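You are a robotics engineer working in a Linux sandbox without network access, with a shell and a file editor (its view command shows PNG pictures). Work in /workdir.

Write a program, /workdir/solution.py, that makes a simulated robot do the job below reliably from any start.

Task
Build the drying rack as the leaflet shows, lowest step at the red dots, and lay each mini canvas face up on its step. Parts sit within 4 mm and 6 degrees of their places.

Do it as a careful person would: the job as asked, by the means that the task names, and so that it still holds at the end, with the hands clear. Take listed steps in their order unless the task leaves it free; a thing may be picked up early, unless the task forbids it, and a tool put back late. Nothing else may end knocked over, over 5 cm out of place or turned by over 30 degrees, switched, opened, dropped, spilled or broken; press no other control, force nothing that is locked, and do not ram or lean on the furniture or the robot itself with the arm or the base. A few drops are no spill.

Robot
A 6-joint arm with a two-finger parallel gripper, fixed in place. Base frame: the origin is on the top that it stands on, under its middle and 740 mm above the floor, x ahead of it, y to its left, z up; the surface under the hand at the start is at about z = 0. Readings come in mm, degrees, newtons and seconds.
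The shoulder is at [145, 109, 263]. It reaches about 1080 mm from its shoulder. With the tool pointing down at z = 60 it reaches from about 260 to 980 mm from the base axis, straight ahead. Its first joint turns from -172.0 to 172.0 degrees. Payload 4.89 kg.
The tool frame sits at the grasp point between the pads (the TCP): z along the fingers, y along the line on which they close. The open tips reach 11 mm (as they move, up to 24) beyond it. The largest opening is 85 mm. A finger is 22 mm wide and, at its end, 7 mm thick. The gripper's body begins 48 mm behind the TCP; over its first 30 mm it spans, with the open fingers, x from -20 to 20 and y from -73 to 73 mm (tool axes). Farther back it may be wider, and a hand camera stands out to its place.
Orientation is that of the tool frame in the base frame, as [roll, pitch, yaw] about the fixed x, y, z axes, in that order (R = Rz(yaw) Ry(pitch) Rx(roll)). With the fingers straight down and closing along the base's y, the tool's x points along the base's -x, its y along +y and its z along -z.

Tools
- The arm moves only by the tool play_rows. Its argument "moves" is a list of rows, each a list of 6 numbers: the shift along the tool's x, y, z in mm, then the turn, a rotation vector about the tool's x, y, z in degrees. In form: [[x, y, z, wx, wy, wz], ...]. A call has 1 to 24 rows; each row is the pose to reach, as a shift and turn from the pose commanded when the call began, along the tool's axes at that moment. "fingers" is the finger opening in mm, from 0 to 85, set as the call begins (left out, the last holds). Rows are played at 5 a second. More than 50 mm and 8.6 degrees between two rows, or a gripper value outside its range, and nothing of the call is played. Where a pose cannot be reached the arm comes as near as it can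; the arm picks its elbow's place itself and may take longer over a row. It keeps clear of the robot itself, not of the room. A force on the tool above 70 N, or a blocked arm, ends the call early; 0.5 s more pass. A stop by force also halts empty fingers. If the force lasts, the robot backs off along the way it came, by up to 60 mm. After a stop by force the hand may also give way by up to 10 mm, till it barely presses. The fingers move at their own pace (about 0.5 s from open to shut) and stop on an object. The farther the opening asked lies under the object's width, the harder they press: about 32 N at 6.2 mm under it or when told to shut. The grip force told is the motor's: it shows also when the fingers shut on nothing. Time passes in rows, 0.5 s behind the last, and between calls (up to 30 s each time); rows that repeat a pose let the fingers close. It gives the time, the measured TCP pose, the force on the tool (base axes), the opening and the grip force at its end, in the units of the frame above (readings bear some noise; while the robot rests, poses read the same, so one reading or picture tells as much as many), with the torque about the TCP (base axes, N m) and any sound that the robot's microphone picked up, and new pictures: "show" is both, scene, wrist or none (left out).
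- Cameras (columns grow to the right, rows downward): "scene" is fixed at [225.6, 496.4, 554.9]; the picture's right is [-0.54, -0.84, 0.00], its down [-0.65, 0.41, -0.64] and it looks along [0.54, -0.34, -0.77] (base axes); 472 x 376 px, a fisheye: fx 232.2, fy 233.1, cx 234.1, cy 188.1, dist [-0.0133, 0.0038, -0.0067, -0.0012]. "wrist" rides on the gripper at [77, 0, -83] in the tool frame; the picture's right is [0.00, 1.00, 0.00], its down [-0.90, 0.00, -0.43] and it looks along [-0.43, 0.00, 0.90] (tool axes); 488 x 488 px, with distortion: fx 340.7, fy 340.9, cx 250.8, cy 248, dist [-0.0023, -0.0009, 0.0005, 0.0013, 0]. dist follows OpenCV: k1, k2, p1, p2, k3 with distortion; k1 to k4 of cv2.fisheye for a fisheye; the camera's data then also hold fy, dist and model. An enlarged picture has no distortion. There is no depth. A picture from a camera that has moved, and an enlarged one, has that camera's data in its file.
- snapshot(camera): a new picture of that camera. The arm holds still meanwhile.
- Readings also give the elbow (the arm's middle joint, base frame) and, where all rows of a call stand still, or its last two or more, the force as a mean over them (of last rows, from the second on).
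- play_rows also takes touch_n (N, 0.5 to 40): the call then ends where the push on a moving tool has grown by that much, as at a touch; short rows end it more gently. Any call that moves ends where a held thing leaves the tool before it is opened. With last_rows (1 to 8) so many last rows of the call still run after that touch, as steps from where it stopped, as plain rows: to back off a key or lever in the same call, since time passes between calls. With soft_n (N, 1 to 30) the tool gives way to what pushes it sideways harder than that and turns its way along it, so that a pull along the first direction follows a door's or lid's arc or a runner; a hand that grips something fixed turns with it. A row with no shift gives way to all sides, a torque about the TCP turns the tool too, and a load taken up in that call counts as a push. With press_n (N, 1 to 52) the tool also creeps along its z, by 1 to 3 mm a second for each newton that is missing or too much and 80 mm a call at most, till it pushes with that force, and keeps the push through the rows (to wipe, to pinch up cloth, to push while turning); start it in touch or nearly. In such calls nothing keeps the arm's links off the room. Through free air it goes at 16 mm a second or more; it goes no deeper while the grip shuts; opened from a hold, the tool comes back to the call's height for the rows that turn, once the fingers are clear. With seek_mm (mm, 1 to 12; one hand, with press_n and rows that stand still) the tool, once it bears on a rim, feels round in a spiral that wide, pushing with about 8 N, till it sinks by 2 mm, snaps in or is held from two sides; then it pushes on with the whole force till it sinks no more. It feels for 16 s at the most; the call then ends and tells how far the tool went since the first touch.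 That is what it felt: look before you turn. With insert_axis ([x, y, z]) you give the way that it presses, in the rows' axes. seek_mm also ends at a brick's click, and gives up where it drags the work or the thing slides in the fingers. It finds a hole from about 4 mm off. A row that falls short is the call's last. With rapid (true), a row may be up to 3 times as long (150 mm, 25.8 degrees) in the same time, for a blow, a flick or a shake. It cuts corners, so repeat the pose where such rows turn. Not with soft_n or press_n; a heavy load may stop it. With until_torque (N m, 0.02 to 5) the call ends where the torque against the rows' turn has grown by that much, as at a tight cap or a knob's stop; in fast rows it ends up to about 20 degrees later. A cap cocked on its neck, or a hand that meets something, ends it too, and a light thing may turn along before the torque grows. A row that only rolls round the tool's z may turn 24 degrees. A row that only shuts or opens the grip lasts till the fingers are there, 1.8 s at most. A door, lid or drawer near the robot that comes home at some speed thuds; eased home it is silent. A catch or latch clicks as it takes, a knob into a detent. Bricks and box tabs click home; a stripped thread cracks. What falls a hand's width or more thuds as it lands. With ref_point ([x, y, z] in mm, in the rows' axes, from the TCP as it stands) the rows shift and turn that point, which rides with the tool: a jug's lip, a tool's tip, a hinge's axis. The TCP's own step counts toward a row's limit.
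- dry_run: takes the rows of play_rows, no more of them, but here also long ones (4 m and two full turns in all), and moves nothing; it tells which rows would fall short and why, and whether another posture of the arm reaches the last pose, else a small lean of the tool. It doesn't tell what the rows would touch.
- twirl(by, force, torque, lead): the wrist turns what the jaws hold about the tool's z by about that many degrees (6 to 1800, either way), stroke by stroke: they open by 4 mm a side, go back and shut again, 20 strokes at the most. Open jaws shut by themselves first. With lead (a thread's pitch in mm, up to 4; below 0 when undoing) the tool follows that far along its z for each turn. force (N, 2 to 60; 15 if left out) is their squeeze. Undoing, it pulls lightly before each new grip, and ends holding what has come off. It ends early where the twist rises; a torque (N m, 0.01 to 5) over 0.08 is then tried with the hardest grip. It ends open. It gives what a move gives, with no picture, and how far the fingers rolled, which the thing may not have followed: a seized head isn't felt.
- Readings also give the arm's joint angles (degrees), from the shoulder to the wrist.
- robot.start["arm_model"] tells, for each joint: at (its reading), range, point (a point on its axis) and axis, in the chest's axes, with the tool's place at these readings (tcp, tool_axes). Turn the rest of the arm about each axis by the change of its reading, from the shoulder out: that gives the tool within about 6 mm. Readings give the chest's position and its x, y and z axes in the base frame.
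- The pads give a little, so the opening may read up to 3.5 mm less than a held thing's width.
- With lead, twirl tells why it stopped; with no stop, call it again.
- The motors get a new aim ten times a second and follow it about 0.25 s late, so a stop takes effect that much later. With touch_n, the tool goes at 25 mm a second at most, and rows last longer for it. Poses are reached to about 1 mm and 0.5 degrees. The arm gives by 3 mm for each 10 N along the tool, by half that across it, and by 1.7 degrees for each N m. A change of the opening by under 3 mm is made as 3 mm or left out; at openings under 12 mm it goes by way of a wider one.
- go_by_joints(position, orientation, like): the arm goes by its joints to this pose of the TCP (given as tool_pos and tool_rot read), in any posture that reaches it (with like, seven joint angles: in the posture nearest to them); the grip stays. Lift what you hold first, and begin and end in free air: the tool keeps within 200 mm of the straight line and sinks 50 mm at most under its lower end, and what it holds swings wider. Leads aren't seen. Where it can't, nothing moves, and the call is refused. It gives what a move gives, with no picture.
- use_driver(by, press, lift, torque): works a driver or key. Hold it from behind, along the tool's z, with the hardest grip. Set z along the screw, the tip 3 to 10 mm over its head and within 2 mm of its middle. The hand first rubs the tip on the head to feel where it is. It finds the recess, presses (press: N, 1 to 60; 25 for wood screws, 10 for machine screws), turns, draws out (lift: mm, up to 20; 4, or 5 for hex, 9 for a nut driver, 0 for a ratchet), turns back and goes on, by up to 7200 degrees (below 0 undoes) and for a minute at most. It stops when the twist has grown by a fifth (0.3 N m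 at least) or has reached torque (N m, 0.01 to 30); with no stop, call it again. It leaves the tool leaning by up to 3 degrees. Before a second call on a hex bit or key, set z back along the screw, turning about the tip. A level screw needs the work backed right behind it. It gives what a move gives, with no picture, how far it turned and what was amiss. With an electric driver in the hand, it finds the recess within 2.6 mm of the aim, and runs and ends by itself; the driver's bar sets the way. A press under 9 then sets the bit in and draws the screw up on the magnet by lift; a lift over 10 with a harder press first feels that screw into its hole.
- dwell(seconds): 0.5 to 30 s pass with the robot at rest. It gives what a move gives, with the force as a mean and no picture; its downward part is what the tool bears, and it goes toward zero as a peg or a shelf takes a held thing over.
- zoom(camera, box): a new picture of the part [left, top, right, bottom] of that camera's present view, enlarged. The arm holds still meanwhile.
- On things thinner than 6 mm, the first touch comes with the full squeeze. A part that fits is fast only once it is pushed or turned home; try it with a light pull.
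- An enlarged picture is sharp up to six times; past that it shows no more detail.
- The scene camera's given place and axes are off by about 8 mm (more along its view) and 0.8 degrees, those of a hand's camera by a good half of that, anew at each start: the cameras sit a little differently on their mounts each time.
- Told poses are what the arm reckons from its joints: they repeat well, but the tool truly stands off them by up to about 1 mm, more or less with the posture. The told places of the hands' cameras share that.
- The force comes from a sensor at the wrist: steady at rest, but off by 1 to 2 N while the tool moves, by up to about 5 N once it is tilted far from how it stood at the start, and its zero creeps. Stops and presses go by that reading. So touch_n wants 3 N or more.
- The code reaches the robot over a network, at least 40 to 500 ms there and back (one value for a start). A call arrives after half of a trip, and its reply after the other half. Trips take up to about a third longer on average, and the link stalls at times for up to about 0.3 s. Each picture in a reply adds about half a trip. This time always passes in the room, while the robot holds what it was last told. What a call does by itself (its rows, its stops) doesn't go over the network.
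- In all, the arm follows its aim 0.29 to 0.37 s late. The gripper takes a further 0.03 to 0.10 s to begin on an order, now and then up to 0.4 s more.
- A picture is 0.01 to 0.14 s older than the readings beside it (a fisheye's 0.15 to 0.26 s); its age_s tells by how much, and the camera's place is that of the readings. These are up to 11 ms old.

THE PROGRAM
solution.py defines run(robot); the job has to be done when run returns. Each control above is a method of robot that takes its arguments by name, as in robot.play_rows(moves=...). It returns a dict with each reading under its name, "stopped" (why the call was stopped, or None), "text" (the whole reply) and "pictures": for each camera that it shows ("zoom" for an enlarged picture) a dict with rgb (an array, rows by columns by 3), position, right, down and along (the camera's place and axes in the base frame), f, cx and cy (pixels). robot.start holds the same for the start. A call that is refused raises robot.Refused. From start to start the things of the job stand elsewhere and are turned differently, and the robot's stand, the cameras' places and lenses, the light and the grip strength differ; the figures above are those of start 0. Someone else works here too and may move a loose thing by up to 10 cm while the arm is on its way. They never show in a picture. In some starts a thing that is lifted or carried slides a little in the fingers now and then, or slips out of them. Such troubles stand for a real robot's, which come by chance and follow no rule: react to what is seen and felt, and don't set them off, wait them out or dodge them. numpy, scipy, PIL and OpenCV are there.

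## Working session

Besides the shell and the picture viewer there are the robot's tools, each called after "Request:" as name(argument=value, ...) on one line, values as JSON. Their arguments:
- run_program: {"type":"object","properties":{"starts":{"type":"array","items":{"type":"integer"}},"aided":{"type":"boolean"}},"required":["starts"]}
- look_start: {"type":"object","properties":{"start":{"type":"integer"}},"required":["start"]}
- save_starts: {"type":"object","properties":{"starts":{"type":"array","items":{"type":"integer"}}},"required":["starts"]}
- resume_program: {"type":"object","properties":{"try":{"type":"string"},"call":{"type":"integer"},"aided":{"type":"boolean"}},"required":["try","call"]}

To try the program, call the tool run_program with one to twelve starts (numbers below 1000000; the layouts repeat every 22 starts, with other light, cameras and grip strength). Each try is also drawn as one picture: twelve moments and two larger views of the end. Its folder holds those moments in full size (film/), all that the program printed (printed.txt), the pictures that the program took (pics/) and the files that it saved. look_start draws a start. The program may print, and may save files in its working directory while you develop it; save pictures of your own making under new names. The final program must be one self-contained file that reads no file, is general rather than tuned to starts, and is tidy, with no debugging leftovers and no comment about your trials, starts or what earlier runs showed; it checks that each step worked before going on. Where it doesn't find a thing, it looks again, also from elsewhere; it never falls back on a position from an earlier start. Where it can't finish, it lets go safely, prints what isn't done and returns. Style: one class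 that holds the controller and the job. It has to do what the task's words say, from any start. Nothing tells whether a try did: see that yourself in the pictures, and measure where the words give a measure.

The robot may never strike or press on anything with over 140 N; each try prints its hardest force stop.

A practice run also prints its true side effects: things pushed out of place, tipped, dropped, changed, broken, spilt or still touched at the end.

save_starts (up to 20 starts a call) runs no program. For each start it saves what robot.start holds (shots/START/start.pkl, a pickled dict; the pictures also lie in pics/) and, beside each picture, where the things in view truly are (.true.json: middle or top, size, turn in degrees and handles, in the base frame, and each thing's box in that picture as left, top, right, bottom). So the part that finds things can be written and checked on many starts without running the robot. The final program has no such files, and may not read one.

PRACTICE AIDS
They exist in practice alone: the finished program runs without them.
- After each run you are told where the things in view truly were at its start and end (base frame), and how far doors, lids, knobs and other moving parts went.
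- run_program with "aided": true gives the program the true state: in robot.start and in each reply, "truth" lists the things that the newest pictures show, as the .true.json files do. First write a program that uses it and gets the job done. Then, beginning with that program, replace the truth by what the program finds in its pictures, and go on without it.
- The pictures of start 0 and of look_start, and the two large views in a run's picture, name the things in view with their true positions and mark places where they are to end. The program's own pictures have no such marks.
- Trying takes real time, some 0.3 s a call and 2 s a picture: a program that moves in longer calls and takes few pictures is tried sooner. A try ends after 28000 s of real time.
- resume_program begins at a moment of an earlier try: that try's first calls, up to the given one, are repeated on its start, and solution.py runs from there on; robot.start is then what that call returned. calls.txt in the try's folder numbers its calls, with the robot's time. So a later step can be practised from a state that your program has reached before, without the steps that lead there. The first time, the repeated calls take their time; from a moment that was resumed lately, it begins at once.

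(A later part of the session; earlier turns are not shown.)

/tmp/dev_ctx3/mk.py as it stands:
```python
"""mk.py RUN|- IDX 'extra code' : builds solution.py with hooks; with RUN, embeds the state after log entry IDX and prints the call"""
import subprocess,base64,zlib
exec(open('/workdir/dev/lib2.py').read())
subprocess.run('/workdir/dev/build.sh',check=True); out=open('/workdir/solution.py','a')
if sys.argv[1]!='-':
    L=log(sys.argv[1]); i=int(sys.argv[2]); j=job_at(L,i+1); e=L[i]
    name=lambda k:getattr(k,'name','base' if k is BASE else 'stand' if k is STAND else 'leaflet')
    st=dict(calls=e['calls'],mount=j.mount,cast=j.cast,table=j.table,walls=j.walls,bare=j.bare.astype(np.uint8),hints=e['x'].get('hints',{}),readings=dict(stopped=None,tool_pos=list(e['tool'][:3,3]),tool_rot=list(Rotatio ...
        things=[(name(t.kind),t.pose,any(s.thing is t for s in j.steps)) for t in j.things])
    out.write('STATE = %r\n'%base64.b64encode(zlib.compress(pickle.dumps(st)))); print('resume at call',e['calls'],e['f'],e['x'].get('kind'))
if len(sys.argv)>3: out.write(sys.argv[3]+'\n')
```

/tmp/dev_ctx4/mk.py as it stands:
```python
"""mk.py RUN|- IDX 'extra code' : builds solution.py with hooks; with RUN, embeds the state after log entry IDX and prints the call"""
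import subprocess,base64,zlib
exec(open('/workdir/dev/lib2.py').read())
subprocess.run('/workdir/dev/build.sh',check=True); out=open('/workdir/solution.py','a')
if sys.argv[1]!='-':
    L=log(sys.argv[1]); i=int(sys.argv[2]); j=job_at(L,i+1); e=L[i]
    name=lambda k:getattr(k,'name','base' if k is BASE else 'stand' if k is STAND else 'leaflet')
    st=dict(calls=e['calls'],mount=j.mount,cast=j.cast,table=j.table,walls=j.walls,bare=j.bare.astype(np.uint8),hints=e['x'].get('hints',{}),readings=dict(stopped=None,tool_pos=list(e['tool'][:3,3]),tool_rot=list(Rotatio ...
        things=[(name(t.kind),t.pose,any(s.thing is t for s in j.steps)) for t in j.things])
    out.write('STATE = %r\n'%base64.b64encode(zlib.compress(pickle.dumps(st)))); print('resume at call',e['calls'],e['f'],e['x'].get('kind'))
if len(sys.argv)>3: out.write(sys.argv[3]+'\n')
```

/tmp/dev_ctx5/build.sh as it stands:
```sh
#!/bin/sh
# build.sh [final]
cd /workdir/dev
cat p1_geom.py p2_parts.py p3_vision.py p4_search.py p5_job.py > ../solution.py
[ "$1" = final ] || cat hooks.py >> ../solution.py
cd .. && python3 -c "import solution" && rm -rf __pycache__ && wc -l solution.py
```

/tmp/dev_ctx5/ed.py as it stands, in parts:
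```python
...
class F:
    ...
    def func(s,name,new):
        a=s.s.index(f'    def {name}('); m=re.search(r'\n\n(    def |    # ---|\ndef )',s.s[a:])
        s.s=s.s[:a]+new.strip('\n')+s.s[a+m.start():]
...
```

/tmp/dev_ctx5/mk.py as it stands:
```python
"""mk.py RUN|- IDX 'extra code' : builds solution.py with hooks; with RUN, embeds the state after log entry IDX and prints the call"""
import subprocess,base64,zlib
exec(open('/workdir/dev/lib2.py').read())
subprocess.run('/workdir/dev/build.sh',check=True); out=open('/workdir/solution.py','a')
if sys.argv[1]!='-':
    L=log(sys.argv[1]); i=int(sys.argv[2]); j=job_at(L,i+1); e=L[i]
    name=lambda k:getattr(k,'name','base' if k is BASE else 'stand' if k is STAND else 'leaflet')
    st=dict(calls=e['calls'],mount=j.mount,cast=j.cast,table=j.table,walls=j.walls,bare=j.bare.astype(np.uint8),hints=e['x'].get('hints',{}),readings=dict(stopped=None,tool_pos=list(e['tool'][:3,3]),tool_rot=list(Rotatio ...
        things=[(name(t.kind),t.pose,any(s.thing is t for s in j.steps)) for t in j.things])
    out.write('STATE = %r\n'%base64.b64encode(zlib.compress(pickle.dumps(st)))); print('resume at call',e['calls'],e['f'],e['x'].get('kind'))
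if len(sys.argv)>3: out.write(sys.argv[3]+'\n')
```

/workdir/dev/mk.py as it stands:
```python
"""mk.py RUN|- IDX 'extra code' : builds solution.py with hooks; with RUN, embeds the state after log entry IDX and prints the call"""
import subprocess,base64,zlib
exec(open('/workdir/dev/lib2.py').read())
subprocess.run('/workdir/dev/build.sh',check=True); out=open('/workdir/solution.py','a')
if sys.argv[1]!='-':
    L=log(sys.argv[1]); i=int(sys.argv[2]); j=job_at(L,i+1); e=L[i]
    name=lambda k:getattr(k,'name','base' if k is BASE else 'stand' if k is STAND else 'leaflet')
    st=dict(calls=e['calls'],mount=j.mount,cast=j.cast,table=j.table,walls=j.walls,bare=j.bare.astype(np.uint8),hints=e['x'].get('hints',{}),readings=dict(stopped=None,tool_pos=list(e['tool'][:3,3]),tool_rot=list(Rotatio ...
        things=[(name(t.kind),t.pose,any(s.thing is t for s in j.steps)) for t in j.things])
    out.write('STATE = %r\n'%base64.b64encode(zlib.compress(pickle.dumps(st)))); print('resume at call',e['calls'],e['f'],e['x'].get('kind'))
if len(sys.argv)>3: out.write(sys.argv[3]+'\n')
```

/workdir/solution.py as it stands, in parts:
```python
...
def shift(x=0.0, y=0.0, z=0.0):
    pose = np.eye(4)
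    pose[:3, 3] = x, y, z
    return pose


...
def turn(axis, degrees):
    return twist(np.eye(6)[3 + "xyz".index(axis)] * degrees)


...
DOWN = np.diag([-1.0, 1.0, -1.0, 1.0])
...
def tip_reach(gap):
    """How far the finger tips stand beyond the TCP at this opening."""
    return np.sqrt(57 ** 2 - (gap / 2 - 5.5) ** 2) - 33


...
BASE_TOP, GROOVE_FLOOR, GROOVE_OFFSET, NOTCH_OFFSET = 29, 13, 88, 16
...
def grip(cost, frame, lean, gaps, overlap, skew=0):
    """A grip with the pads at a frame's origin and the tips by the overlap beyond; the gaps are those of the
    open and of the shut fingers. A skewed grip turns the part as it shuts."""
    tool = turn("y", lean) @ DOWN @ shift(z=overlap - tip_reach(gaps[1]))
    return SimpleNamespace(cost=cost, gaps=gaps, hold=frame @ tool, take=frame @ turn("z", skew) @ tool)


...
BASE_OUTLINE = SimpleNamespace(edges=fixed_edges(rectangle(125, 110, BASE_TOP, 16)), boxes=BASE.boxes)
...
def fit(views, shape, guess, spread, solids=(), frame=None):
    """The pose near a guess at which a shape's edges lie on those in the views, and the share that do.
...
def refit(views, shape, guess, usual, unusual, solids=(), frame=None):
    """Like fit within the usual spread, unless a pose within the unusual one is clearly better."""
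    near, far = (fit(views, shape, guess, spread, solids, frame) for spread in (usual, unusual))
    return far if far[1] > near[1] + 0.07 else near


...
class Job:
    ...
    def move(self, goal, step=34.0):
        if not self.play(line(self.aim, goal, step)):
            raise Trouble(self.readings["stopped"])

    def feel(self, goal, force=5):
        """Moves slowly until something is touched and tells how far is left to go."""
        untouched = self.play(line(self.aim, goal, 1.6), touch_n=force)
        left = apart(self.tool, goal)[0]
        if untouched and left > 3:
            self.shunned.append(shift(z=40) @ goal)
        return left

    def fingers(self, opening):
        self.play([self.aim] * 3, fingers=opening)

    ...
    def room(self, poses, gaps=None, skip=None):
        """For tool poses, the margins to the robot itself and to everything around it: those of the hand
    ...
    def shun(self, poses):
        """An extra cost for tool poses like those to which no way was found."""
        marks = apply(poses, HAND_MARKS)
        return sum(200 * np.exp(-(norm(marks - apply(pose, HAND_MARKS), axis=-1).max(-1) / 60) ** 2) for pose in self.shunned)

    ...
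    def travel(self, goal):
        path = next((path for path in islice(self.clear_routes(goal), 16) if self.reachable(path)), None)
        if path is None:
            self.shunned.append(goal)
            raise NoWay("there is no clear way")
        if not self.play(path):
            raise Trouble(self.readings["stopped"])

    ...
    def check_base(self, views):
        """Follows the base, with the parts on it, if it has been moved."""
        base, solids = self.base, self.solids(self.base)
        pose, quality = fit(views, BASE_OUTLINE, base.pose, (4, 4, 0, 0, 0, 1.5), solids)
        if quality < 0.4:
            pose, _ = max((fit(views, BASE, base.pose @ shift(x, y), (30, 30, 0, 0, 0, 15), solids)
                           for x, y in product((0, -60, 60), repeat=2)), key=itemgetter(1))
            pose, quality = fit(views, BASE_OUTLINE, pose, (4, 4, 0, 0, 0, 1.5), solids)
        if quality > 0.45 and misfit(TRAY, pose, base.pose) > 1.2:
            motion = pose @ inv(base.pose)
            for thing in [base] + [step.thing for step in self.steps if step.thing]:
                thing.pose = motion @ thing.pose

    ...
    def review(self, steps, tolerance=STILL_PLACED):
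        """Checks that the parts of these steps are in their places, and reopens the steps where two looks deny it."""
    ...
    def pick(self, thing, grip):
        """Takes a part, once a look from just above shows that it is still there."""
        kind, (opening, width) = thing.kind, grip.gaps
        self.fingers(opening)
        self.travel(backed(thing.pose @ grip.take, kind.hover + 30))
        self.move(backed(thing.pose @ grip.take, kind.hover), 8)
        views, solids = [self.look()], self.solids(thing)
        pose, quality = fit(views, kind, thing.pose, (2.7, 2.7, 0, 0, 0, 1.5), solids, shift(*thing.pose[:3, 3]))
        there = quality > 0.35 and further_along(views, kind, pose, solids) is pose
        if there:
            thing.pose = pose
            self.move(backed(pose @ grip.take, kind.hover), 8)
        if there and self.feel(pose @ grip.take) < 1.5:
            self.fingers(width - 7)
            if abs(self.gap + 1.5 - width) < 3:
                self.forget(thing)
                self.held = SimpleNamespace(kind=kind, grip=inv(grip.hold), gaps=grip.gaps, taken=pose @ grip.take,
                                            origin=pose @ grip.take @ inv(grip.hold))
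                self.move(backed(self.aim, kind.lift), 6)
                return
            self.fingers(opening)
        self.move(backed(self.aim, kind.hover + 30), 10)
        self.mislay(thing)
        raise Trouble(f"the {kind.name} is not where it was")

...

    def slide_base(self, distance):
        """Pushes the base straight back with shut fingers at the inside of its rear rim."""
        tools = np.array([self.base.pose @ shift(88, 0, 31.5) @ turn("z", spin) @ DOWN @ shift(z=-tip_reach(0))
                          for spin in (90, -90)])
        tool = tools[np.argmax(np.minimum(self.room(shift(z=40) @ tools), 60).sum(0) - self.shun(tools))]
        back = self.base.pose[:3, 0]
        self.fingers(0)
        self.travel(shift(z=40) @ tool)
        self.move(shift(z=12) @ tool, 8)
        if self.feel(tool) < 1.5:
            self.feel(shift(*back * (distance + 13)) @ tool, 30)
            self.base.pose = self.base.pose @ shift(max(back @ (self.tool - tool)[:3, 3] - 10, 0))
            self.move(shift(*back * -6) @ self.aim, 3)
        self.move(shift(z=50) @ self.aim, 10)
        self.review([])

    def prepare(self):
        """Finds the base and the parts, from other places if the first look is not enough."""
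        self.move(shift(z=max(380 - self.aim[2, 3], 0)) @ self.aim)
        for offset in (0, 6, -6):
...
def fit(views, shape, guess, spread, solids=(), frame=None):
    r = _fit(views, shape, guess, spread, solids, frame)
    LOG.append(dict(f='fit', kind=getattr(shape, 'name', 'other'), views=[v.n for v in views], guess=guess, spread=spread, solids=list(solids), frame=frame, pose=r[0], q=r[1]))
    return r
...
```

```bash
cd /workdir && ls runs | grep -E "start(17|39|61|83|105|127)$"; for r in $(ls runs | grep -E "start(39|61|83|105)$"); do echo == $r; python3 dev/rep.py $r 0 2000 2>/dev/null | grep -A22 "PLAN violet" | grep -E "PLAN|fingers': 43|fit violet|PICK|FEEL|GRIP" | cut -c1-170 | head -24; done; cat dev/hooks.py | head -120
```

```text
009_start17
016_start17
017_start17
020_start17
021_start17
022_start17
023_start17
024_start17
025_start17
026_start17
033_start39
039_start61
041_start83
042_start105
042_start127
== 033_start39
711 PLAN violet canvas True grip [  67.1    6.1  -14.7   65.    19.9 -133.2] to [ 346.9 -252.6  151.2    0.    -0.1   44.9] cpu0
718  fit violet canvas [90] q0.62 moved [ 0.2  0.2 -0.  -0.   0.   0.1] [0.2 -0.1 -0.5 p0.0 y-0.2]
721  play {'fingers': 43.8} left [ 0.5 -0.1  1.3] gap 54.0 [-1.8, 0.0, 2.2]  
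724 PICK t877 call 425 cpu8 Trouble('the violet canvas is not where it was')
752  fit violet canvas [93, 94, 95, 96] q0.59 moved [ 6.1  0.3 -3.   0.   0.   0.6] [0.4 -1.0 0.1 p0.0 y-0.5]
753  fit violet canvas [93, 94, 95, 96] q0.59 moved [-1.9  0.3 -3.1  0.   0.   0.6] [0.5 -1.0 0.1 p0.0 y-0.5]
762  fit violet canvas [93, 94, 95, 96] q0.58 moved [ 4.8 -1.   0.   0.   0.  -3.6] [0.8 -1.0 -0.5 p0.0 y-0.6]
764 PLAN violet canvas True grip [  69.4    3.1  -13.6   80.7   10.6 -145.7] to [ 346.9 -252.6  151.2    0.    -0.1   44.9] cpu0
771  fit violet canvas [97] q0.59 moved [ 1.3  0.4  0.   0.  -0.  -0. ] [1.4 -0.6 0.2 p0.5 y-0.5]
774  play {'fingers': 43.8} left [-0.5  0.   0.7] gap 50.7 [-1.5, 0.6, 2.6]  
778  fit violet canvas [98] q0.55 moved [ 0.8 -0.2 -0.7  0.2  0.2 -0.1] [0.3 0.2 0.8 p0.7 y0.4]
779  fit violet canvas [98] q0.60 moved [ 1.6 -0.2 -1.   0.1  0.5 -0.2] [1.2 0.2 0.5 p1.0 y0.4]
785  fit violet canvas [99] q0.56 moved [ 0.2 -0.3 -0.6  0.   0.  -0. ] [0.7 0.1 0.1 p-0.1 y-0.1]
786  fit violet canvas [99] q0.68 moved [ 1.  -0.2 -2.6  0.1 -1.3 -0.2] [1.5 0.3 -2.0 p-1.4 y-0.3]
803  fit violet canvas [100, 101] q0.61 moved [-1.5  0.7  0.   0.   0.  -0.2] [0.2 1.1 0.2 p-0.1 y-0.3]
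804  fit violet canvas [100, 101] q0.61 moved [-1.6  0.7  0.   0.   0.  -0.2] [0.1 1.1 0.2 p-0.1 y-0.3]
820  fit violet canvas [102, 103] q0.59 moved [-1.6  0.7  0.   0.  -0.  -0.3] [0.0 1.1 0.2 p-0.1 y-0.4]
821  fit violet canvas [102, 103] q0.59 moved [-1.7  0.7  0.   0.  -0.  -0.3] [-0.0 1.1 0.2 p-0.1 y-0.4]
== 039_start61
1161 PLAN violet canvas True grip [  67.1    6.1  -14.7   65.    19.9 -133.2] to [ 347.  -252.5  151.1    0.    -0.1   44.9] cpu0
1168  fit violet canvas [134] q0.69 moved [ 1.6  1.3 -0.  -0.   0.  -0.6] [0.3 -0.6 -0.5 p0.0 y0.2]
1169  fit violet canvas [134] q0.59 moved [ 1.5  0.   0.  -0.   0.  -0.1] [8.8 -0.6 -0.5 p0.0 y0.1]
1172  play {'fingers': 43.8} left [-0.3 -0.2  1.2] gap 53.2 [3.1, 0.3, 7.8]  
1175 PICK t1356 call 616 cpu6 Trouble('the violet canvas is not where it was')
1204  fit violet canvas [137, 138, 139, 140] q0.64 moved [ 7.1  1.1 -2.5  0.   0.   0.6] [-0.2 -0.5 0.4 p0.0 y-0.3]
1205  fit violet canvas [137, 138, 139, 140] q0.64 moved [-0.8  1.1 -2.5  0.   0.   0.6] [-0.2 -0.5 0.3 p0.0 y-0.3]
1214  fit violet canvas [137, 138, 139, 140] q0.61 moved [3.8 3.2 0.  0.  0.  1.7] [0.3 -0.4 -0.5 p0.0 y-0.3]
1216 PLAN violet canvas True grip [  69.4    3.1  -13.6   80.7   10.6 -145.7] to [ 347.  -252.5  151.1    0.    -0.1   44.9] cpu0
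1223  fit violet canvas [141] q0.68 moved [ 1.   0.2  0.   0.  -0.  -0. ] [0.6 -0.3 0.4 p0.3 y-0.3]
1224  fit violet canvas [141] q0.57 moved [ 0.2 -0.  -0.   0.   0.  -0. ] [13.7 -0.4 0.3 p0.3 y-0.4]
1227  play {'fingers': 43.8} left [ 0.2 -0.5 -0.2] gap 51.2 [0.6, 0.6, 2.5]  
1231  fit violet canvas [142] q0.52 moved [ 0.1 -0.   0.4  0.1 -0.1 -0.1] [-7.0 -0.5 1.2 p0.2 y-0.5]
1232  fit violet canvas [142] q0.70 moved [ 7.9 -0.1  0.   0.1 -0.1 -0.1] [0.8 -0.7 0.8 p0.2 y-0.5]
1236  fit violet canvas [143] q0.70 moved [ 0.  -0.1  0.   0.1  0.  -0.1] [0.9 -0.7 0.8 p0.2 y-0.5]
1237  fit violet canvas [143] q0.70 moved [ 0.  -0.1 -0.   0.1  0.  -0.1] [0.9 -0.7 0.8 p0.2 y-0.5]
1240  fit violet canvas [144] q0.70 moved [-0.  -0.1  0.   0.1  0.  -0.1] [0.9 -0.7 0.8 p0.2 y-0.5]
1241  fit violet canvas [144] q0.70 moved [-0.  -0.1  0.   0.1  0.  -0.1] [0.9 -0.7 0.8 p0.2 y-0.5]
1249 PLAN violet canvas True grip [  72.5    0.   -12.3   95.4    0.  -152.6] to [ 347.  -252.5  151.1    0.    -0.1   44.9] cpu0
1256  fit violet canvas [145] q0.65 moved [-0.5 -0.  -0.   0.  -0.  -0.1] [0.5 -0.1 0.4 p0.1 y-0.4]
1257  fit violet canvas [145] q0.65 moved [-4.9 -0.  -0.   0.   0.  -0. ] [0.6 -0.1 0.4 p0.1 y-0.4]
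1260  play {'fingers': 43.8} left [-0.2 -0.7  0.5] gap 51.2 [-0.1, 1.5, 2.5]  
1264  fit violet canvas [146] q0.66 moved [ 0.8 -0.   0.3  0.1 -0.  -0.1] [1.0 0.3 0.2 p0.3 y-0.5]
1265  fit violet canvas [146] q0.68 moved [ 1.3 -0.1 -0.2  0.1 -0.3 -0.1] [1.5 0.3 -0.3 p0.0 y-0.5]
== 041_start83
842 PLAN violet canvas True grip [  67.1    6.1  -14.7   65.    19.9 -133.2] to [ 347.  -253.   151.4   -0.1   -0.    44.9] cpu0
849  fit violet canvas [102] q0.67 moved [-0.3  0.2 -0.  -0.   0.   0.1] [0.5 0.7 -0.5 p0.0 y-0.3]
850  fit violet canvas [102] q0.58 moved [ 0.2 -0.  -0.  -0.   0.  -0.1] [-6.4 0.7 -0.5 p0.0 y-0.3]
853  play {'fingers': 43.8} left [-0.2  0.   1.5] gap 56.9 [0.6, -1.1, 6.0]  
856 PICK t1072 call 501 cpu7 Trouble('the violet canvas is not where it was')
885  fit violet canvas [105, 106, 107, 108] q0.63 moved [ 6.8  0.5 -4.1  0.   0.  -0.2] [0.8 0.6 -0.1 p0.0 y-0.6]
886  fit violet canvas [105, 106, 107, 108] q0.63 moved [-1.1  0.5 -4.1  0.   0.  -0.2] [0.8 0.6 -0.2 p0.0 y-0.6]
894  fit violet canvas [105, 106, 107, 108] q0.51 moved [ 1.6 -1.1 -5.5  0.  -0.   0.2] [-7.6 0.7 0.2 p-0.0 y-0.5]
895  fit violet canvas [105, 106, 107, 108] q0.63 moved [ 2.  -1.1 -5.9  0.   0.   0.2] [0.8 0.6 -0.2 p0.0 y-0.6]
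904  fit violet canvas [105, 106, 107, 108] q0.63 moved [ 5.9 -1.7  0.   0.   0.  -0.6] [1.0 0.6 -0.5 p0.0 y-0.6]
906 PLAN violet canvas True grip [  68.6    5.2  -13.6   75.8   17.5 -136.7] to [ 347.  -253.   151.4   -0.1   -0.    44.9] cpu0
913  fit violet canvas [109] q0.66 moved [-0.   0.1  0.  -0.   0.   0.1] [1.0 0.6 -0.5 p0.0 y-0.5]
914  fit violet canvas [109] q0.62 moved [-0. -0.  0. -0. -0.  0.] [-20.1 0.8 -0.5 p0.0 y-0.4]
917  play {'fingers': 43.8} left [ 0.4 -0.3  0.9] gap 54.7 [-0.1, -1.7, 3.6]  
920 PICK t1192 call 537 cpu7 Trouble('the violet canvas is not where it was')
949  fit violet canvas [112, 113, 114, 115] q0.60 moved [ 3.9  0.3 -2.4  0.   0.   0.4] [0.6 1.0 -0.4 p0.0 y0.1]
950  fit violet canvas [112, 113, 114, 115] q0.60 moved [-4.1  0.3 -2.4  0.   0.   0.4] [0.7 1.0 -0.4 p0.0 y0.1]
959  fit violet canvas [112, 113, 114, 115] q0.60 moved [ 3.9  0.5  0.   0.   0.  -0.9] [0.7 1.0 -0.5 p0.0 y0.1]
961 PLAN violet canvas True grip [  69.4    3.1  -13.6   80.7   10.6 -145.7] to [ 347.  -253.   151.4   -0.1   -0.    44.9] cpu0
968  fit violet canvas [116] q0.67 moved [ 0.8  0.   0.  -0.   0.   0.1] [1.2 1.0 -0.3 p0.4 y0.2]
969  fit violet canvas [116] q0.67 moved [ 4. -0. -0. -0.  0. -0.] [1.1 1.0 -0.3 p0.4 y0.2]
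972  play {'fingers': 43.8} left [0.1 0.6 0.8] gap 51.6 [-1.6, -2.1, 0.7]  
976  fit violet canvas [117] q0.26 moved [ 1.3  0.2  1.3  0.  -0.2 -0. ] [-3.3 -1.8 2.3 p0.2 y-2.6]
977  fit violet canvas [117] q0.50 moved [ 8.   1.1 -8.5 -0.1  9.   0.1] [3.4 -1.1 -7.5 p9.4 y-2.4]
== 042_start105
697 PLAN violet canvas True grip [  67.1    6.1  -14.7   65.    19.9 -133.2] to [ 347.2 -252.4  151.3    0.    -0.    45. ] cpu0
704  fit violet canvas [83] q0.66 moved [ 0.5  0.5 -0.  -0.   0.   0.2] [0.9 0.2 -0.5 p0.0 y-0.1]
705  fit violet canvas [83] q0.56 moved [ 0.1  0.   0.  -0.  -0.   0. ] [-12.0 0.3 -0.5 p0.0 y-0.1]
708  play {'fingers': 43.8} left [-0.1 -0.7  1.3] gap 54.4 [0.4, 1.2, 6.9]  
711 PICK t899 call 409 cpu6 Trouble('the violet canvas is not where it was')
740  fit violet canvas [86, 87, 88, 89] q0.65 moved [ 6.6  1.  -3.9  0.   0.   0.3] [0.4 -0.5 0.3 p0.0 y0.2]
741  fit violet canvas [86, 87, 88, 89] q0.65 moved [-1.3  1.  -3.9  0.   0.   0.3] [0.4 -0.5 0.3 p0.0 y0.2]
750  fit violet canvas [86, 87, 88, 89] q0.62 moved [ 5.  -1.5  0.   0.   0.  -1.9] [1.0 -0.5 -0.5 p0.0 y0.1]
752 PLAN violet canvas True grip [  68.6    5.2  -13.6   75.8   17.5 -136.7] to [ 347.2 -252.4  151.3    0.    -0.    45. ] cpu0
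759  fit violet canvas [90] q0.63 moved [ 1.1  0.5  0.  -0.   0.   0.1] [1.4 0.1 0.3 p0.2 y0.3]
760  fit violet canvas [90] q0.56 moved [ 0.2  0.   0.  -0.  -0.  -0. ] [-6.4 0.0 0.3 p0.2 y0.2]
763  play {'fingers': 43.8} left [0.8 0.2 0.4] gap 54.0 [0.7, 2.7, 5.7]  
766 PICK t993 call 442 cpu6 Trouble('the violet canvas is not where it was')
795  fit violet canvas [93, 94, 95, 96] q0.64 moved [ 6.8  1.  -2.8  0.   0.   0.1] [0.4 -0.4 0.6 p0.0 y0.2]
796  fit violet canvas [93, 94, 95, 96] q0.64 moved [-1.1  1.  -2.9  0.   0.   0.1] [0.5 -0.4 0.6 p0.0 y0.2]
805  fit violet canvas [93, 94, 95, 96] q0.59 moved [ 4.8  1.8  0.   0.   0.  -0.8] [1.2 -0.2 -0.5 p0.0 y0.2]
807 PLAN violet canvas True grip [  69.4    3.1  -13.6   80.7   10.6 -145.7] to [ 347.2 -252.4  151.3    0.    -0.    45. ] cpu0
814  fit violet canvas [97] q0.16 moved [-0.2  0.2 -0.  -0.   0.   0.4] [-76.4 12.2 0.6 p0.4 y0.7]
816 PICK t1098 call 473 cpu7 Trouble('the violet canvas is not where it was')
851  fit violet canvas [100, 101, 102, 103] q0.70 moved [ 4.1  0.5 -4.   0.   0.  -0.3] [-0.3 -0.5 0.4 p0.0 y0.4]
852  fit violet canvas [100, 101, 102, 103] q0.70 moved [-3.8  0.5 -4.1  0.   0.  -0.3] [-0.2 -0.5 0.3 p0.0 y0.4]
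861  fit violet canvas [100, 101, 102, 103] q0.67 moved [-10.9  -3.5   0.   -0.   -0.   -0.6] [0.5 -0.3 -0.5 p-0.0 y-179.6]
863 PLAN t1166 call 501 cpu0 NoGrip('the violet canvas cannot be gripped')
892  fit violet canvas [106, 107, 108, 109] q0.68 moved [ 3.9  0.4 -5.   0.  -0.   0.2] [0.7 -0.6 -0.6 p-0.0 y0.4]


# ---- practice hooks (not part of the final file)
import pickle, time, traceback
LOG = []
def _truth(job):
    return [(t['name'], t['centre'], t['yaw'], t['tilt'], t['foot_top_z']) for t in job.readings.get('truth') or []]
def _wrap(name, show):
    inner = getattr(Job, name)
    def outer(self, *a, **k):
        t0 = time.process_time(); r = err = None
        try:
            r = inner(self, *a, **k); return r
        except Exception as e:
            err = repr(e); raise
        finally:
            try: extra = show(self, a, k, r)
            except Exception as e: extra = repr(e)
            LOG.append(dict(f=name, t=self.readings['time'], cpu=time.process_time() - t0, tool=self.tool.copy(), gap=self.gap, force=self.readings['ft_force'], stopped=self.readings['stopped'], err=err, x=extra, truth=_truth(self), calls=CALLS[0]))
    setattr(Job, name, outer)
CALLS = [0]; LAST = [0]; NV = [0]
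def _view(s, a, k, r):
    r.n = NV[0]; NV[0] += 1
    return dict(n=r.n, png=cv2.imencode('.png', r.rgb.astype(np.uint8))[1], focal=r.focal, centre=r.centre, dist=r.dist, mount=s.mount, cast=s.cast)
_things = lambda s: [(getattr(t.kind, 'name', 'base' if t.kind is BASE else 'stand' if t.kind is STAND else 'leaflet'), t.pose.copy(), any(p.thing is t for p in s.steps)) for t in s.things]
_wrap('look', _view)
_wrap('play', lambda s, a, k, r: dict(n=len(a[0]), opt=k, goal=np.array(a[0][-1])))
_wrap('reachable', lambda s, a, k, r: r or dict(text=LAST[0]['text'][:260], goal=a[0][-1]))
_wrap('travel', lambda s, a, k, r: None)
_wrap('find_rack', lambda s, a, k, r: dict(rack=s.base and s.base.pose, mount=s.mount, table=s.table, bare=s.bare.astype(np.uint8), things=_things(s)))
_wrap('inspect', lambda s, a, k, r: dict(kind=a[0].name, things=_things(s)))
_wrap('recover', lambda s, a, k, r: dict(kind=a[0].name, things=_things(s)))
_wrap('slide_base', lambda s, a, k, r: dict(d=a[0], rack=s.base.pose))
_wrap('review', lambda s, a, k, r: dict(things=_things(s)))
_wrap('plan', lambda s, a, k, r: dict(kind=a[0].kind.name, pose=a[0].pose, r=r and (r[0].take, r[1], r[2], r[0].gaps)))
_wrap('pick', lambda s, a, k, r: dict(kind=a[0].kind.name))
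_wrap('feel_grip', lambda s, a, k, r: dict(kind=s.held.kind.name, grip=s.held.grip.copy()))
_wrap('seat', lambda s, a, k, r: dict(kind=s.held.kind.name, ok=r, left=(s.tool @ s.held.grip - a[0])[:3, 3]))
_wrap('release', lambda s, a, k, r: dict(kind=r.kind.name, pose=r.pose))
_wrap('do', lambda s, a, k, r: dict(kind=a[0].kind.name, ok=bool(a[0].thing), things=_things(s), hints=dict(s.hints)))
_fit = fit
def fit(views, shape, guess, spread, solids=(), frame=None):
    r = _fit(views, shape, guess, spread, solids, frame)
    LOG.append(dict(f='fit', kind=getattr(shape, 'name', 'other'), views=[v.n for v in views], guess=guess, spread=spread, solids=list(solids), frame=frame, pose=r[0], q=r[1]))
    return r
_search = search
def search(views, marks, height, *a, **k):
    r = _search(views, marks, height, *a, **k)
    LOG.append(dict(f='search', views=[v.n for v in views], colour=marks[0][1], height=height, r=r)); return r
_hunt = hunt
def hunt(views, kind, *a):
    r = _hunt(views, kind, *a); LOG.append(dict(f='hunt', kind=kind.name, views=[v.view.n for v in views], r=r[:4])); return r
STATE = None; DROPS = []; SCRIPT = None
_travel = Job.travel
def _dropping(self, goal):
    """DROPS: [kind word, nth carry to skip, share of the way, offset] -> opens the fingers there"""
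    d = next((d for d in DROPS if self.held and d[0] in self.held.kind.name), None)
    if not d: return _travel(self, goal)
    if apart(self.aim, goal)[0] < 85: return _travel(self, goal)
    DROPS.remove(d)
    if d[1] is None: return _travel(self, goal)
    path = next(p for p in self.clear_routes(goal) if self.reachable(p))
    self.play(path[:max(1, int(round(d[1] * len(path))))])
    if len(d) > 2:
        c = shift(*(self.tool @ self.held.grip)[:3, 3]); self.move(c @ twist(d[2]) @ inv(c) @ self.aim)
    self.robot.play_rows(moves=[[0] * 6] * 3, fingers=min(85, self.held.gaps[1] + 25)); self.fingers(0)
Job.travel = _dropping
def _resume(robot):
    import base64, zlib
    st = pickle.loads(zlib.decompress(base64.b64decode(STATE))); CALLS[0] = st['calls']
    j = Job.__new__(Job); j.robot, j.readings = robot, dict(st['readings']); j.note(robot.start); j.aim = j.tool
    j.hub = np.array([60., 0, 263]); j.steps = leaflet_steps(); j.random = np.random.default_rng(0); j.held = None; j.shunned = []
    j.shaken, j.doubts = False, 0
    for k in ("mount", "cast", "table", "walls", "hints"): setattr(j, k, st[k])
    j.bare = st['bare'].astype(np.float32)
    kinds = dict({k.name: k for k in (TRAY, SIDE, RAIL, *CANVASES)}, base=BASE, leaflet=LEAFLET, stand=STAND)
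    j.things = [SimpleNamespace(kind=kinds[n], pose=p) for n, p, _ in st['things']]
    j.base = [t for t in j.things if t.kind is BASE][0]
    for t, (n, p, placed) in zip(j.things, st['things']):
        if placed: min((s for s in j.steps if s.kind is t.kind), key=lambda s: apart(j.base.pose @ s.place, p)[0]).thing = t
    LOG.append(dict(f='find_rack', t=0, cpu=0, calls=0, err=None, tool=j.tool, gap=j.gap, truth=[], x=dict(rack=j.base.pose, mount=j.mount, table=j.table, bare=st['bare'], things=_things(j))))
    if SCRIPT: SCRIPT(j)
    else:
        j.prepare = lambda: None
        if j.steps[0].thing: j.make_room = lambda: None
        j.run()
class _Count:
    def __init__(s, robot): s._r = robot
    def __getattr__(s, n):
        v = getattr(s._r, n)
        if n in ('start', 'Refused'): return v
        def call(**k):
            CALLS[0] += 1; LAST[0] = v(**k); return LAST[0]
        return call
RANDOM = None
def run(robot):
    if RANDOM: DROPS[:] = RANDOM(np.random.default_rng(int(abs(sum(robot.start['pictures']['scene']['position'])) * 1000)))
    if DROPS: print('drops', [(d[0], d[1] and round(d[1], 2)) for d in DROPS if d[1]])
    try:
        if STATE: _resume(_Count(robot))
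        else: Job(_Count(robot)).run()
    except Exception: print(traceback.format_exc()[-900:])
    finally: pickle.dump(LOG, open('log.pkl', 'wb'))
```

```bash
cd /workdir && cat dev/ed.py && grep -n "def refit" -A14 dev/p3_vision.py dev/p4_search.py && python3 dev/rep.py 042_start127 200 250 | cut -c1-170
```

```text
import re
class F:
    def __init__(s,n): s.p='/workdir/dev/'+n+'.py'; s.s=open(s.p).read()
    def __enter__(s): return s
    def __exit__(s,t,*a):
        if t is None: open(s.p,'w').write(s.s)
    def rep(s,a,b):
        assert s.s.count(a)==1,(s.s.count(a),a); s.s=s.s.replace(a,b)
    def func(s,name,new):
        a=s.s.index(f'    def {name}('); m=re.search(r'\n\n(    def |    # ---|\ndef )',s.s[a:])
        s.s=s.s[:a]+new.strip('\n')+s.s[a+m.start():]
    def top(s,name,new):
        a=s.s.index(f'\ndef {name}(')+1; m=re.search(r'\n\n\n',s.s[a:]+'\n\n')
        s.s=s.s[:a]+new.strip('\n')+s.s[a+m.start():]
dev/p3_vision.py:157:def refit(views, shape, guess, usual, unusual, solids=(), frame=None):
dev/p3_vision.py-158-    """Like fit within the usual spread, unless a pose within the unusual one is clearly better."""
dev/p3_vision.py-159-    near, far = (fit(views, shape, guess, spread, solids, frame) for spread in (usual, unusual))
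dev/p3_vision.py-160-    return far if far[1] > near[1] + 0.07 else near
dev/p3_vision.py-161-
dev/p3_vision.py-162-
dev/p3_vision.py-163-def further_along(views, shape, pose, solids):
dev/p3_vision.py-164-    """The pose, or one elsewhere along the shape's length where the long edges fit as well and the ends clearly better."""
dev/p3_vision.py-165-    def support(one):
dev/p3_vision.py-166-        probes = [probe(view, shape, one, one, 0, solids) for view in views]
dev/p3_vision.py-167-        return sum((match(found, np.zeros(len(found.slopes)), 1.2)[1] - 0.35).sum() for found in probes)
dev/p3_vision.py-168-
dev/p3_vision.py-169-    guess = max((pose @ shift(way * x) for way in (-1, 1) for x in np.r_[4:24, 24:105:4]), key=support)
dev/p3_vision.py-170-    other = fit(views, shape, guess, (4, 1.5, 0, 0, 0, 1), solids)[0]
dev/p3_vision.py-171-    return other if support(other) > support(pose) + 1.2 * len(views) and apart(pose, other)[0] > 3 else pose
204  search violet 34 [1.15]
205  fit violet canvas [34, 35] q0.66 moved [ 5.7  1.1  0.  -0.   0.  -1.1] [0.0 -0.2 -0.5 p0.0 y-0.1]
206 INSPECT t205 call 120 cpu1 
207  play {'fingers': 0} left [ 0.2 -0.1 -0.4] gap 0.0 [-0.9, 1.1, 1.3]  
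212  play {'touch_n': 5} left [-0.3 -0.3  0.3] gap 0.0 [-0.7, -0.5, 0.1]  
213  play {'touch_n': 30} left [-24.8  23.9   3.3] gap 0.0 [-0.6, -0.4, -0.6] stopped in row 17: the force on the tool 
226 SLIDE_BASE t239 call 135 cpu1 
227  play {'fingers': 0} left [ 0.   0.2 -0.1] gap 0.0 [-1.5, 0.5, -0.5]  
232  play {'touch_n': 5} left [ 0.1 -0.2 -0. ] gap 0.0 [-0.6, -0.2, 0.2]  
233  play {'touch_n': 30} left [-1.2  0.4  3.2] gap 0.0 [0.1, -0.7, 1.6] stopped in row 9: the force on the tool  
246 SLIDE_BASE t276 call 151 cpu1 
247 PLAN tray True grip [ -2.2   0.  -32.2   0.   10.    0. ] to [ 297.8 -202.8   29.4    0.    -0.   -45. ] cpu0
248  play {'fingers': 42} left [0.  0.1 0. ] gap 41.6 [-1.3, 0.7, -0.3]  
```

```bash
cd /workdir && cp -r dev /tmp/dev_ctx6
python3 - <<'E'
import sys; sys.path.insert(0,'/workdir/dev'); from ed import F
with F('p5_job') as f:
    f.func('slide_base','''
    def slide_base(self, distance):
        """Pushes the base straight back with the sides of the open fingers, at the inside of its rear rim."""
        opening, run_up, back = 60, 6, self.base.pose[:3, 0]
        tools = np.array([self.base.pose @ shift(92 - run_up, 0, BASE_TOP) @ turn("z", spin) @ DOWN
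                          @ shift(z=-tip_reach(opening)) for spin in (0, 180)])
        self.fingers(opening)
        tool = tools[np.argmax(np.minimum(self.room(shift(z=40) @ tools), 60).sum(0) - self.shun(tools))]
        self.travel(shift(z=40) @ tool)
        self.move(shift(z=12) @ tool, 8)
        if self.feel(shift(z=-3) @ tool) < 5.5:
            start = shift(z=self.tool[2, 3] - tool[2, 3] + 1) @ tool
            self.move(start)
            self.feel(shift(*back * (run_up + distance + 2)) @ start, 30)
            self.base.pose = self.base.pose @ shift(max(back @ (self.tool - start)[:3, 3] - run_up, 0))
            self.move(shift(*back * -run_up) @ self.aim, 3)
        self.move(shift(z=50) @ self.aim, 10)
        self.review([])
''')
    f.rep('''        pose, quality = fit(views, BASE_OUTLINE, base.pose, (4, 4, 0, 0, 0, 1.5), solids)
        if quality < 0.4:''','''        pose, quality = refit(views, BASE_OUTLINE, base.pose, (4, 4, 0, 0, 0, 1.5), (15, 15, 0, 0, 0, 4), solids)
        if quality < 0.4:''')
    f.rep('if abs(self.gap + 1.5 - width) < 3:','if -3 < self.gap + 1.5 - width < grip.leeway:')
with F('p2_parts') as f:
    f.rep('''open and of the shut fingers. A skewed grip turns the part as it shuts."""''','''open and of the shut fingers. A skewed grip turns the part as it shuts, and may hold it before it is square."""''')
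    f.rep('''    return SimpleNamespace(cost=cost, gaps=gaps, hold=frame @ tool, take=frame @ turn("z", skew) @ tool)''',
'''    return SimpleNamespace(cost=cost, gaps=gaps, leeway=3 + abs(skew) / 5,
                           hold=frame @ tool, take=frame @ turn("z", skew) @ tool)''')
E
python3 dev/mk.py - 0; python3 -c "import ast;ast.parse(open('solution.py').read())"
```

```text
1763 solution.py
```

Request:
run_program(starts=[127,105,149,171], aided=true)

```text
start 127: the program ran to its end; ended at 1290 s after 577 calls; force stops 1, the hardest at 176 N; side effects: none; picture: runs/043_start127/film.png
truly, at the start (base frame, mm): drip tray middle [92.0, -297.0, 15.0], turned -137.0 degrees; stepped side middle [434.0, -50.0, 72.0], turned -133.0 degrees; stepped side middle [404.0, -83.0, 72.0], turned -133.0 degrees; wooden rail middle [400.0, 195.0, 14.0], turned -110.0 degrees; wooden rail middle [434.0, 183.0, 14.0], turned -110.0 degrees; wooden rail middle [468.0, 170.0, 14.0], turned -110.0 degrees; wooden rail middle [501.0, 158.0, 14.0], turned -110.0 degrees; wooden rail middle [535.0, 145.0, 14.0], turned -110.0 degrees; wooden rail middle [569.0, 133.0, 14.0], turned -110.0 degrees; magenta mini canvas middle [140.0, -601.0, 9.0], turned -126.0 degrees; violet mini canvas middle [-167.0, -351.0, 9.0], turned 17.0 degrees; leaflet middle [395.0, -413.0, 133.0], turned -136.0 degrees
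truly, at the end (base frame, mm): drip tray middle [297.0, -202.0, 44.0], turned -135.0 degrees; stepped side middle [358.0, -139.0, 77.0], turned -135.0 degrees; stepped side middle [233.0, -263.0, 77.0], turned -135.0 degrees; wooden rail middle [284.0, -190.0, 107.0], turned -135.0 degrees; wooden rail middle [233.0, -138.0, 77.0], turned -135.0 degrees; wooden rail middle [256.0, -161.0, 77.0], turned 45.0 degrees; wooden rail middle [307.0, -211.0, 107.0], turned 45.0 degrees; wooden rail middle [335.0, -240.0, 137.0], turned 45.0 degrees; wooden rail middle [358.0, -262.0, 137.0], turned 45.0 degrees; green mini canvas middle [244.0, -151.0, 91.0], turned -135.0 degrees; magenta mini canvas middle [296.0, -201.0, 121.0], turned -135.0 degrees; violet mini canvas middle [346.0, -252.0, 151.0], turned -135.0 degrees; leaflet middle [396.0, -414.0, 133.0], turned -136.0 degrees; oak base middle [295.0, -201.0, 18.0], turned -135.0 degrees; side stand middle [419.0, -67.0, 13.0], turned -133.0 degrees
Looking round: the base or its red dots cannot be made out
Taking up the violet canvas again: the violet canvas slid in the fingers
Taking up the violet canvas again: the violet canvas slipped out
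The rack is built and the canvases lie on it.

start 105: the program ran to its end; ended at 1198 s after 519 calls; force stops 0; side effects: none; picture: runs/043_start105/film.png
truly, at the start (base frame, mm): drip tray middle [92.0, -297.0, 15.0], turned -137.0 degrees; stepped side middle [434.0, -50.0, 72.0], turned -133.0 degrees; stepped side middle [404.0, -83.0, 72.0], turned -133.0 degrees; wooden rail middle [400.0, 195.0, 14.0], turned -110.0 degrees; wooden rail middle [434.0, 183.0, 14.0], turned -110.0 degrees; wooden rail middle [468.0, 170.0, 14.0], turned -110.0 degrees; wooden rail middle [501.0, 158.0, 14.0], turned -110.0 degrees; wooden rail middle [535.0, 145.0, 14.0], turned -110.0 degrees; wooden rail middle [569.0, 133.0, 14.0], turned -110.0 degrees; green mini canvas middle [35.0, -494.0, 9.0], turned -99.0 degrees; violet mini canvas middle [-167.0, -351.0, 9.0], turned 17.0 degrees; side stand middle [419.0, -67.0, 13.0], turned -133.0 degrees; rail cradle middle [484.0, 164.0, 7.0], turned -20.0 degrees; oak base middle [267.0, -172.0, 18.0], turned -135.0 degrees; leaflet middle [395.0, -413.0, 133.0], turned -136.0 degrees
truly, at the end (base frame, mm): drip tray middle [296.0, -202.0, 44.0], turned -135.0 degrees; stepped side middle [358.0, -139.0, 77.0], turned -135.0 degrees; stepped side middle [232.0, -263.0, 77.0], turned -135.0 degrees; wooden rail middle [284.0, -189.0, 107.0], turned 45.0 degrees; wooden rail middle [234.0, -138.0, 77.0], turned 45.0 degrees; wooden rail middle [255.0, -161.0, 77.0], turned 45.0 degrees; wooden rail middle [306.0, -211.0, 107.0], turned 45.0 degrees; wooden rail middle [334.0, -240.0, 137.0], turned 45.0 degrees; wooden rail middle [357.0, -263.0, 137.0], turned 45.0 degrees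; green mini canvas middle [245.0, -150.0, 91.0], turned -135.0 degrees; magenta mini canvas middle [296.0, -200.0, 121.0], turned -135.0 degrees; violet mini canvas middle [9.0, -290.0, 9.0], turned 25.0 degrees; leaflet middle [396.0, -414.0, 133.0], turned -136.0 degrees; oak base middle [295.0, -201.0, 18.0], turned -135.0 degrees
Taking up the tray again: the tray is not where it was
Taking up the tray again: there is no clear way
Taking up the violet canvas again: the violet canvas slid in the fingers
Taking up the violet canvas again: the violet canvas cannot be gripped
Not in place: violet canvas

start 149: the program ran to its end; ended at 1139 s after 542 calls; force stops 0; side effects: none; picture: runs/043_start149/film.png
truly, at the start (base frame, mm): drip tray middle [92.0, -297.0, 15.0], turned -137.0 degrees; stepped side middle [434.0, -50.0, 72.0], turned -133.0 degrees; stepped side middle [404.0, -83.0, 72.0], turned -133.0 degrees; wooden rail middle [400.0, 195.0, 14.0], turned -110.0 degrees; wooden rail middle [434.0, 183.0, 14.0], turned -110.0 degrees; wooden rail middle [468.0, 170.0, 14.0], turned -110.0 degrees; wooden rail middle [501.0, 158.0, 14.0], turned -110.0 degrees; wooden rail middle [535.0, 145.0, 14.0], turned -110.0 degrees; wooden rail middle [569.0, 133.0, 14.0], turned -110.0 degrees; green mini canvas middle [35.0, -494.0, 9.0], turned -99.0 degrees; magenta mini canvas middle [140.0, -601.0, 9.0], turned -126.0 degrees; violet mini canvas middle [-167.0, -351.0, 9.0], turned 17.0 degrees; rail cradle middle [484.0, 164.0, 7.0], turned -20.0 degrees; side stand middle [419.0, -67.0, 13.0], turned -133.0 degrees; oak base middle [267.0, -172.0, 18.0], turned -135.0 degrees
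truly, at the end (base frame, mm): drip tray middle [296.0, -201.0, 44.0], turned -135.0 degrees; stepped side middle [357.0, -137.0, 77.0], turned -135.0 degrees; stepped side middle [233.0, -262.0, 77.0], turned -135.0 degrees; wooden rail middle [284.0, -189.0, 107.0], turned 45.0 degrees; wooden rail middle [233.0, -137.0, 77.0], turned 45.0 degrees; wooden rail middle [255.0, -160.0, 77.0], turned 45.0 degrees; wooden rail middle [307.0, -210.0, 107.0], turned 45.0 degrees; wooden rail middle [335.0, -239.0, 137.0], turned 45.0 degrees; wooden rail middle [358.0, -262.0, 137.0], turned 45.0 degrees; green mini canvas middle [244.0, -150.0, 91.0], turned -135.0 degrees; magenta mini canvas middle [295.0, -200.0, 121.0], turned -135.0 degrees; violet mini canvas middle [347.0, -250.0, 151.0], turned -135.0 degrees; leaflet middle [396.0, -414.0, 133.0], turned -136.0 degrees; oak base middle [295.0, -200.0, 18.0], turned -135.0 degrees; side stand middle [419.0, -67.0, 13.0], turned -133.0 degrees
Looking round: the base or its red dots cannot be made out
Taking up the violet canvas again: the violet canvas slid in the fingers
The rack is built and the canvases lie on it.

start 171: the program ran to its end; ended at 1362 s after 650 calls; force stops 0; side effects: none; picture: runs/043_start171/film.png
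truly, at the start (base frame, mm): drip tray middle [92.0, -297.0, 15.0], turned -137.0 degrees; stepped side middle [434.0, -50.0, 72.0], turned -133.0 degrees; stepped side middle [404.0, -83.0, 72.0], turned -133.0 degrees; wooden rail middle [400.0, 195.0, 14.0], turned -110.0 degrees; wooden rail middle [434.0, 183.0, 14.0], turned -110.0 degrees; wooden rail middle [468.0, 170.0, 14.0], turned -110.0 degrees; wooden rail middle [501.0, 158.0, 14.0], turned -110.0 degrees; wooden rail middle [535.0, 145.0, 14.0], turned -110.0 degrees; wooden rail middle [569.0, 133.0, 14.0], turned -110.0 degrees; green mini canvas middle [35.0, -494.0, 9.0], turned -99.0 degrees; magenta mini canvas middle [140.0, -601.0, 9.0], turned -126.0 degrees; violet mini canvas middle [-167.0, -351.0, 9.0], turned 17.0 degrees; rail cradle middle [484.0, 164.0, 7.0], turned -20.0 degrees; side stand middle [419.0, -67.0, 13.0], turned -133.0 degrees; oak base middle [267.0, -172.0, 18.0], turned -135.0 degrees
truly, at the end (base frame, mm): drip tray middle [296.0, -199.0, 44.0], turned -135.0 degrees; stepped side middle [356.0, -137.0, 77.0], turned -135.0 degrees; stepped side middle [232.0, -261.0, 77.0], turned -135.0 degrees; wooden rail middle [283.0, -187.0, 107.0], turned 45.0 degrees; wooden rail middle [232.0, -136.0, 77.0], turned -135.0 degrees; wooden rail middle [255.0, -159.0, 77.0], turned 45.0 degrees; wooden rail middle [306.0, -210.0, 107.0], turned -135.0 degrees; wooden rail middle [334.0, -238.0, 137.0], turned 45.0 degrees; wooden rail middle [357.0, -260.0, 137.0], turned 45.0 degrees; green mini canvas middle [243.0, -149.0, 91.0], turned -135.0 degrees; magenta mini canvas middle [295.0, -198.0, 121.0], turned -135.0 degrees; violet mini canvas middle [-180.0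, -345.0, 9.0], turned 22.0 degrees; leaflet middle [395.0, -413.0, 133.0], turned -136.0 degrees
Looking round: the base or its red dots cannot be made out
Looking round: the base or its red dots cannot be made out
Taking up the green canvas again: the green canvas slipped out
Taking up the violet canvas again: the violet canvas is not where it was
Taking up the violet canvas again: the violet canvas cannot be gripped
Not in place: violet canvas
```

```bash
cd /workdir; python3 dev/rep.py 043_start127 0 3000 | grep -nE "stopped|SLIDE|FIND_RACK|PLAN violet" | cut -c1-200
```

```text
3:60 FIND_RACK t70 call 41 cpu4 Trouble('the base or its red dots cannot be made out')
6:120 FIND_RACK t141 call 82 cpu4 
46:212  play {'touch_n': 5} left [-0.2 -0.8  3.1] gap 60.1 [-0.7, -0.4, 1.0] stopped in row 12: the force on the tool 
47:214  play {'touch_n': 30} left [-4.8  3.2  3.6] gap 64.4 [1.9, -2.3, 5.7] stopped in row 8: the force on the tool  
48:228 SLIDE_BASE t243 call 137 cpu1 
50:234  play {'touch_n': 5} left [0.1 0.  3. ] gap 60.3 [-0.4, -0.2, 1.6] stopped in row 12: the force on the tool 
52:250 SLIDE_BASE t274 call 154 cpu1 
64:277  play {'touch_n': 5} left [0.7 0.  4.7] gap 22.0 [-0.5, 0.1, 1.0] stopped in row 12: the force on the tool 
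82:323  play {'touch_n': 5} left [-0.2  0.4 16. ] gap 8.8 [-1.8, 1.2, -0.1] stopped in row 11: the force on the tool 
100:369  play {'touch_n': 5} left [-0.2  0.2 18.3] gap 8.8 [0.1, -0.2, -0.6] stopped in row 9: the force on the tool  
104:376  play {'touch_n': 5} left [0.1 0.6 5. ] gap 9.2 [0.3, 0.0, -0.9] stopped in row 18: the force on the tool 
122:423  play {'touch_n': 5} left [-0.2 -0.   4.9] gap 11.6 [-0.9, 0.3, 0.8] stopped in row 13: the force on the tool 
140:470  play {'touch_n': 5} left [-0.2 -0.5  5. ] gap 11.6 [-0.7, -0.4, 0.8] stopped in row 13: the force on the tool 
158:517  play {'touch_n': 5} left [ 0.4 -0.8  4.5] gap 11.6 [-0.4, -0.3, 0.7] stopped in row 13: the force on the tool 
176:564  play {'touch_n': 5} left [0.1 0.4 4.8] gap 11.6 [-0.1, -0.8, 0.6] stopped in row 13: the force on the tool 
194:611  play {'touch_n': 5} left [0.3 0.1 5. ] gap 11.6 [-0.3, -0.8, 1.5] stopped in row 13: the force on the tool 
212:658  play {'touch_n': 5} left [-0.   0.5  4.6] gap 11.6 [-0.3, -0.1, 1.1] stopped in row 13: the force on the tool 
248:734  play {'touch_n': 5} left [-0.  -0.5  5.5] gap 50.8 [-1.1, -1.5, 0.1] stopped in row 10: the force on the tool 
266:780  play {'touch_n': 5} left [ 0.  -0.8  5. ] gap 50.8 [-0.1, -0.5, 0.8] stopped in row 11: the force on the tool 
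273:800 PLAN violet canvas True grip [  67.1    6.1  -14.7   65.    19.9 -133.2] to [ 346.  -251.7  151.7    0.     0.    44.9] cpu0
293:834  play {} left [-681.4 -198.3  118.9] gap 43.5 [-2.6, 1.9, 1.4] stopped in row 20: the held thing left t Trouble('the violet canvas slipped out')
314:897 PLAN violet canvas False grip [ -10.3   -0.    15.3 -164.4    0.   -73.2] to [278.6 260.5  76.   83.7 -58.6  83.7] cpu18
322:917  play {} left [ 18.7 -13.3 146.5] gap 43.5 [-0.1, -0.9, 1.4] stopped in row 18: the held thing left t Trouble('the violet canvas slipped out')
349:1000 PLAN violet canvas True grip [   0.     0.   -13.9   -0.    -0.  -180. ] to [ 346.  -251.7  151.7    0.     0.    44.9] cpu1
360:1026  play {'touch_n': 5} left [0.5 0.1 4.7] gap 50.8 [-0.3, -0.3, 0.9] stopped in row 11: the force on the tool 
```

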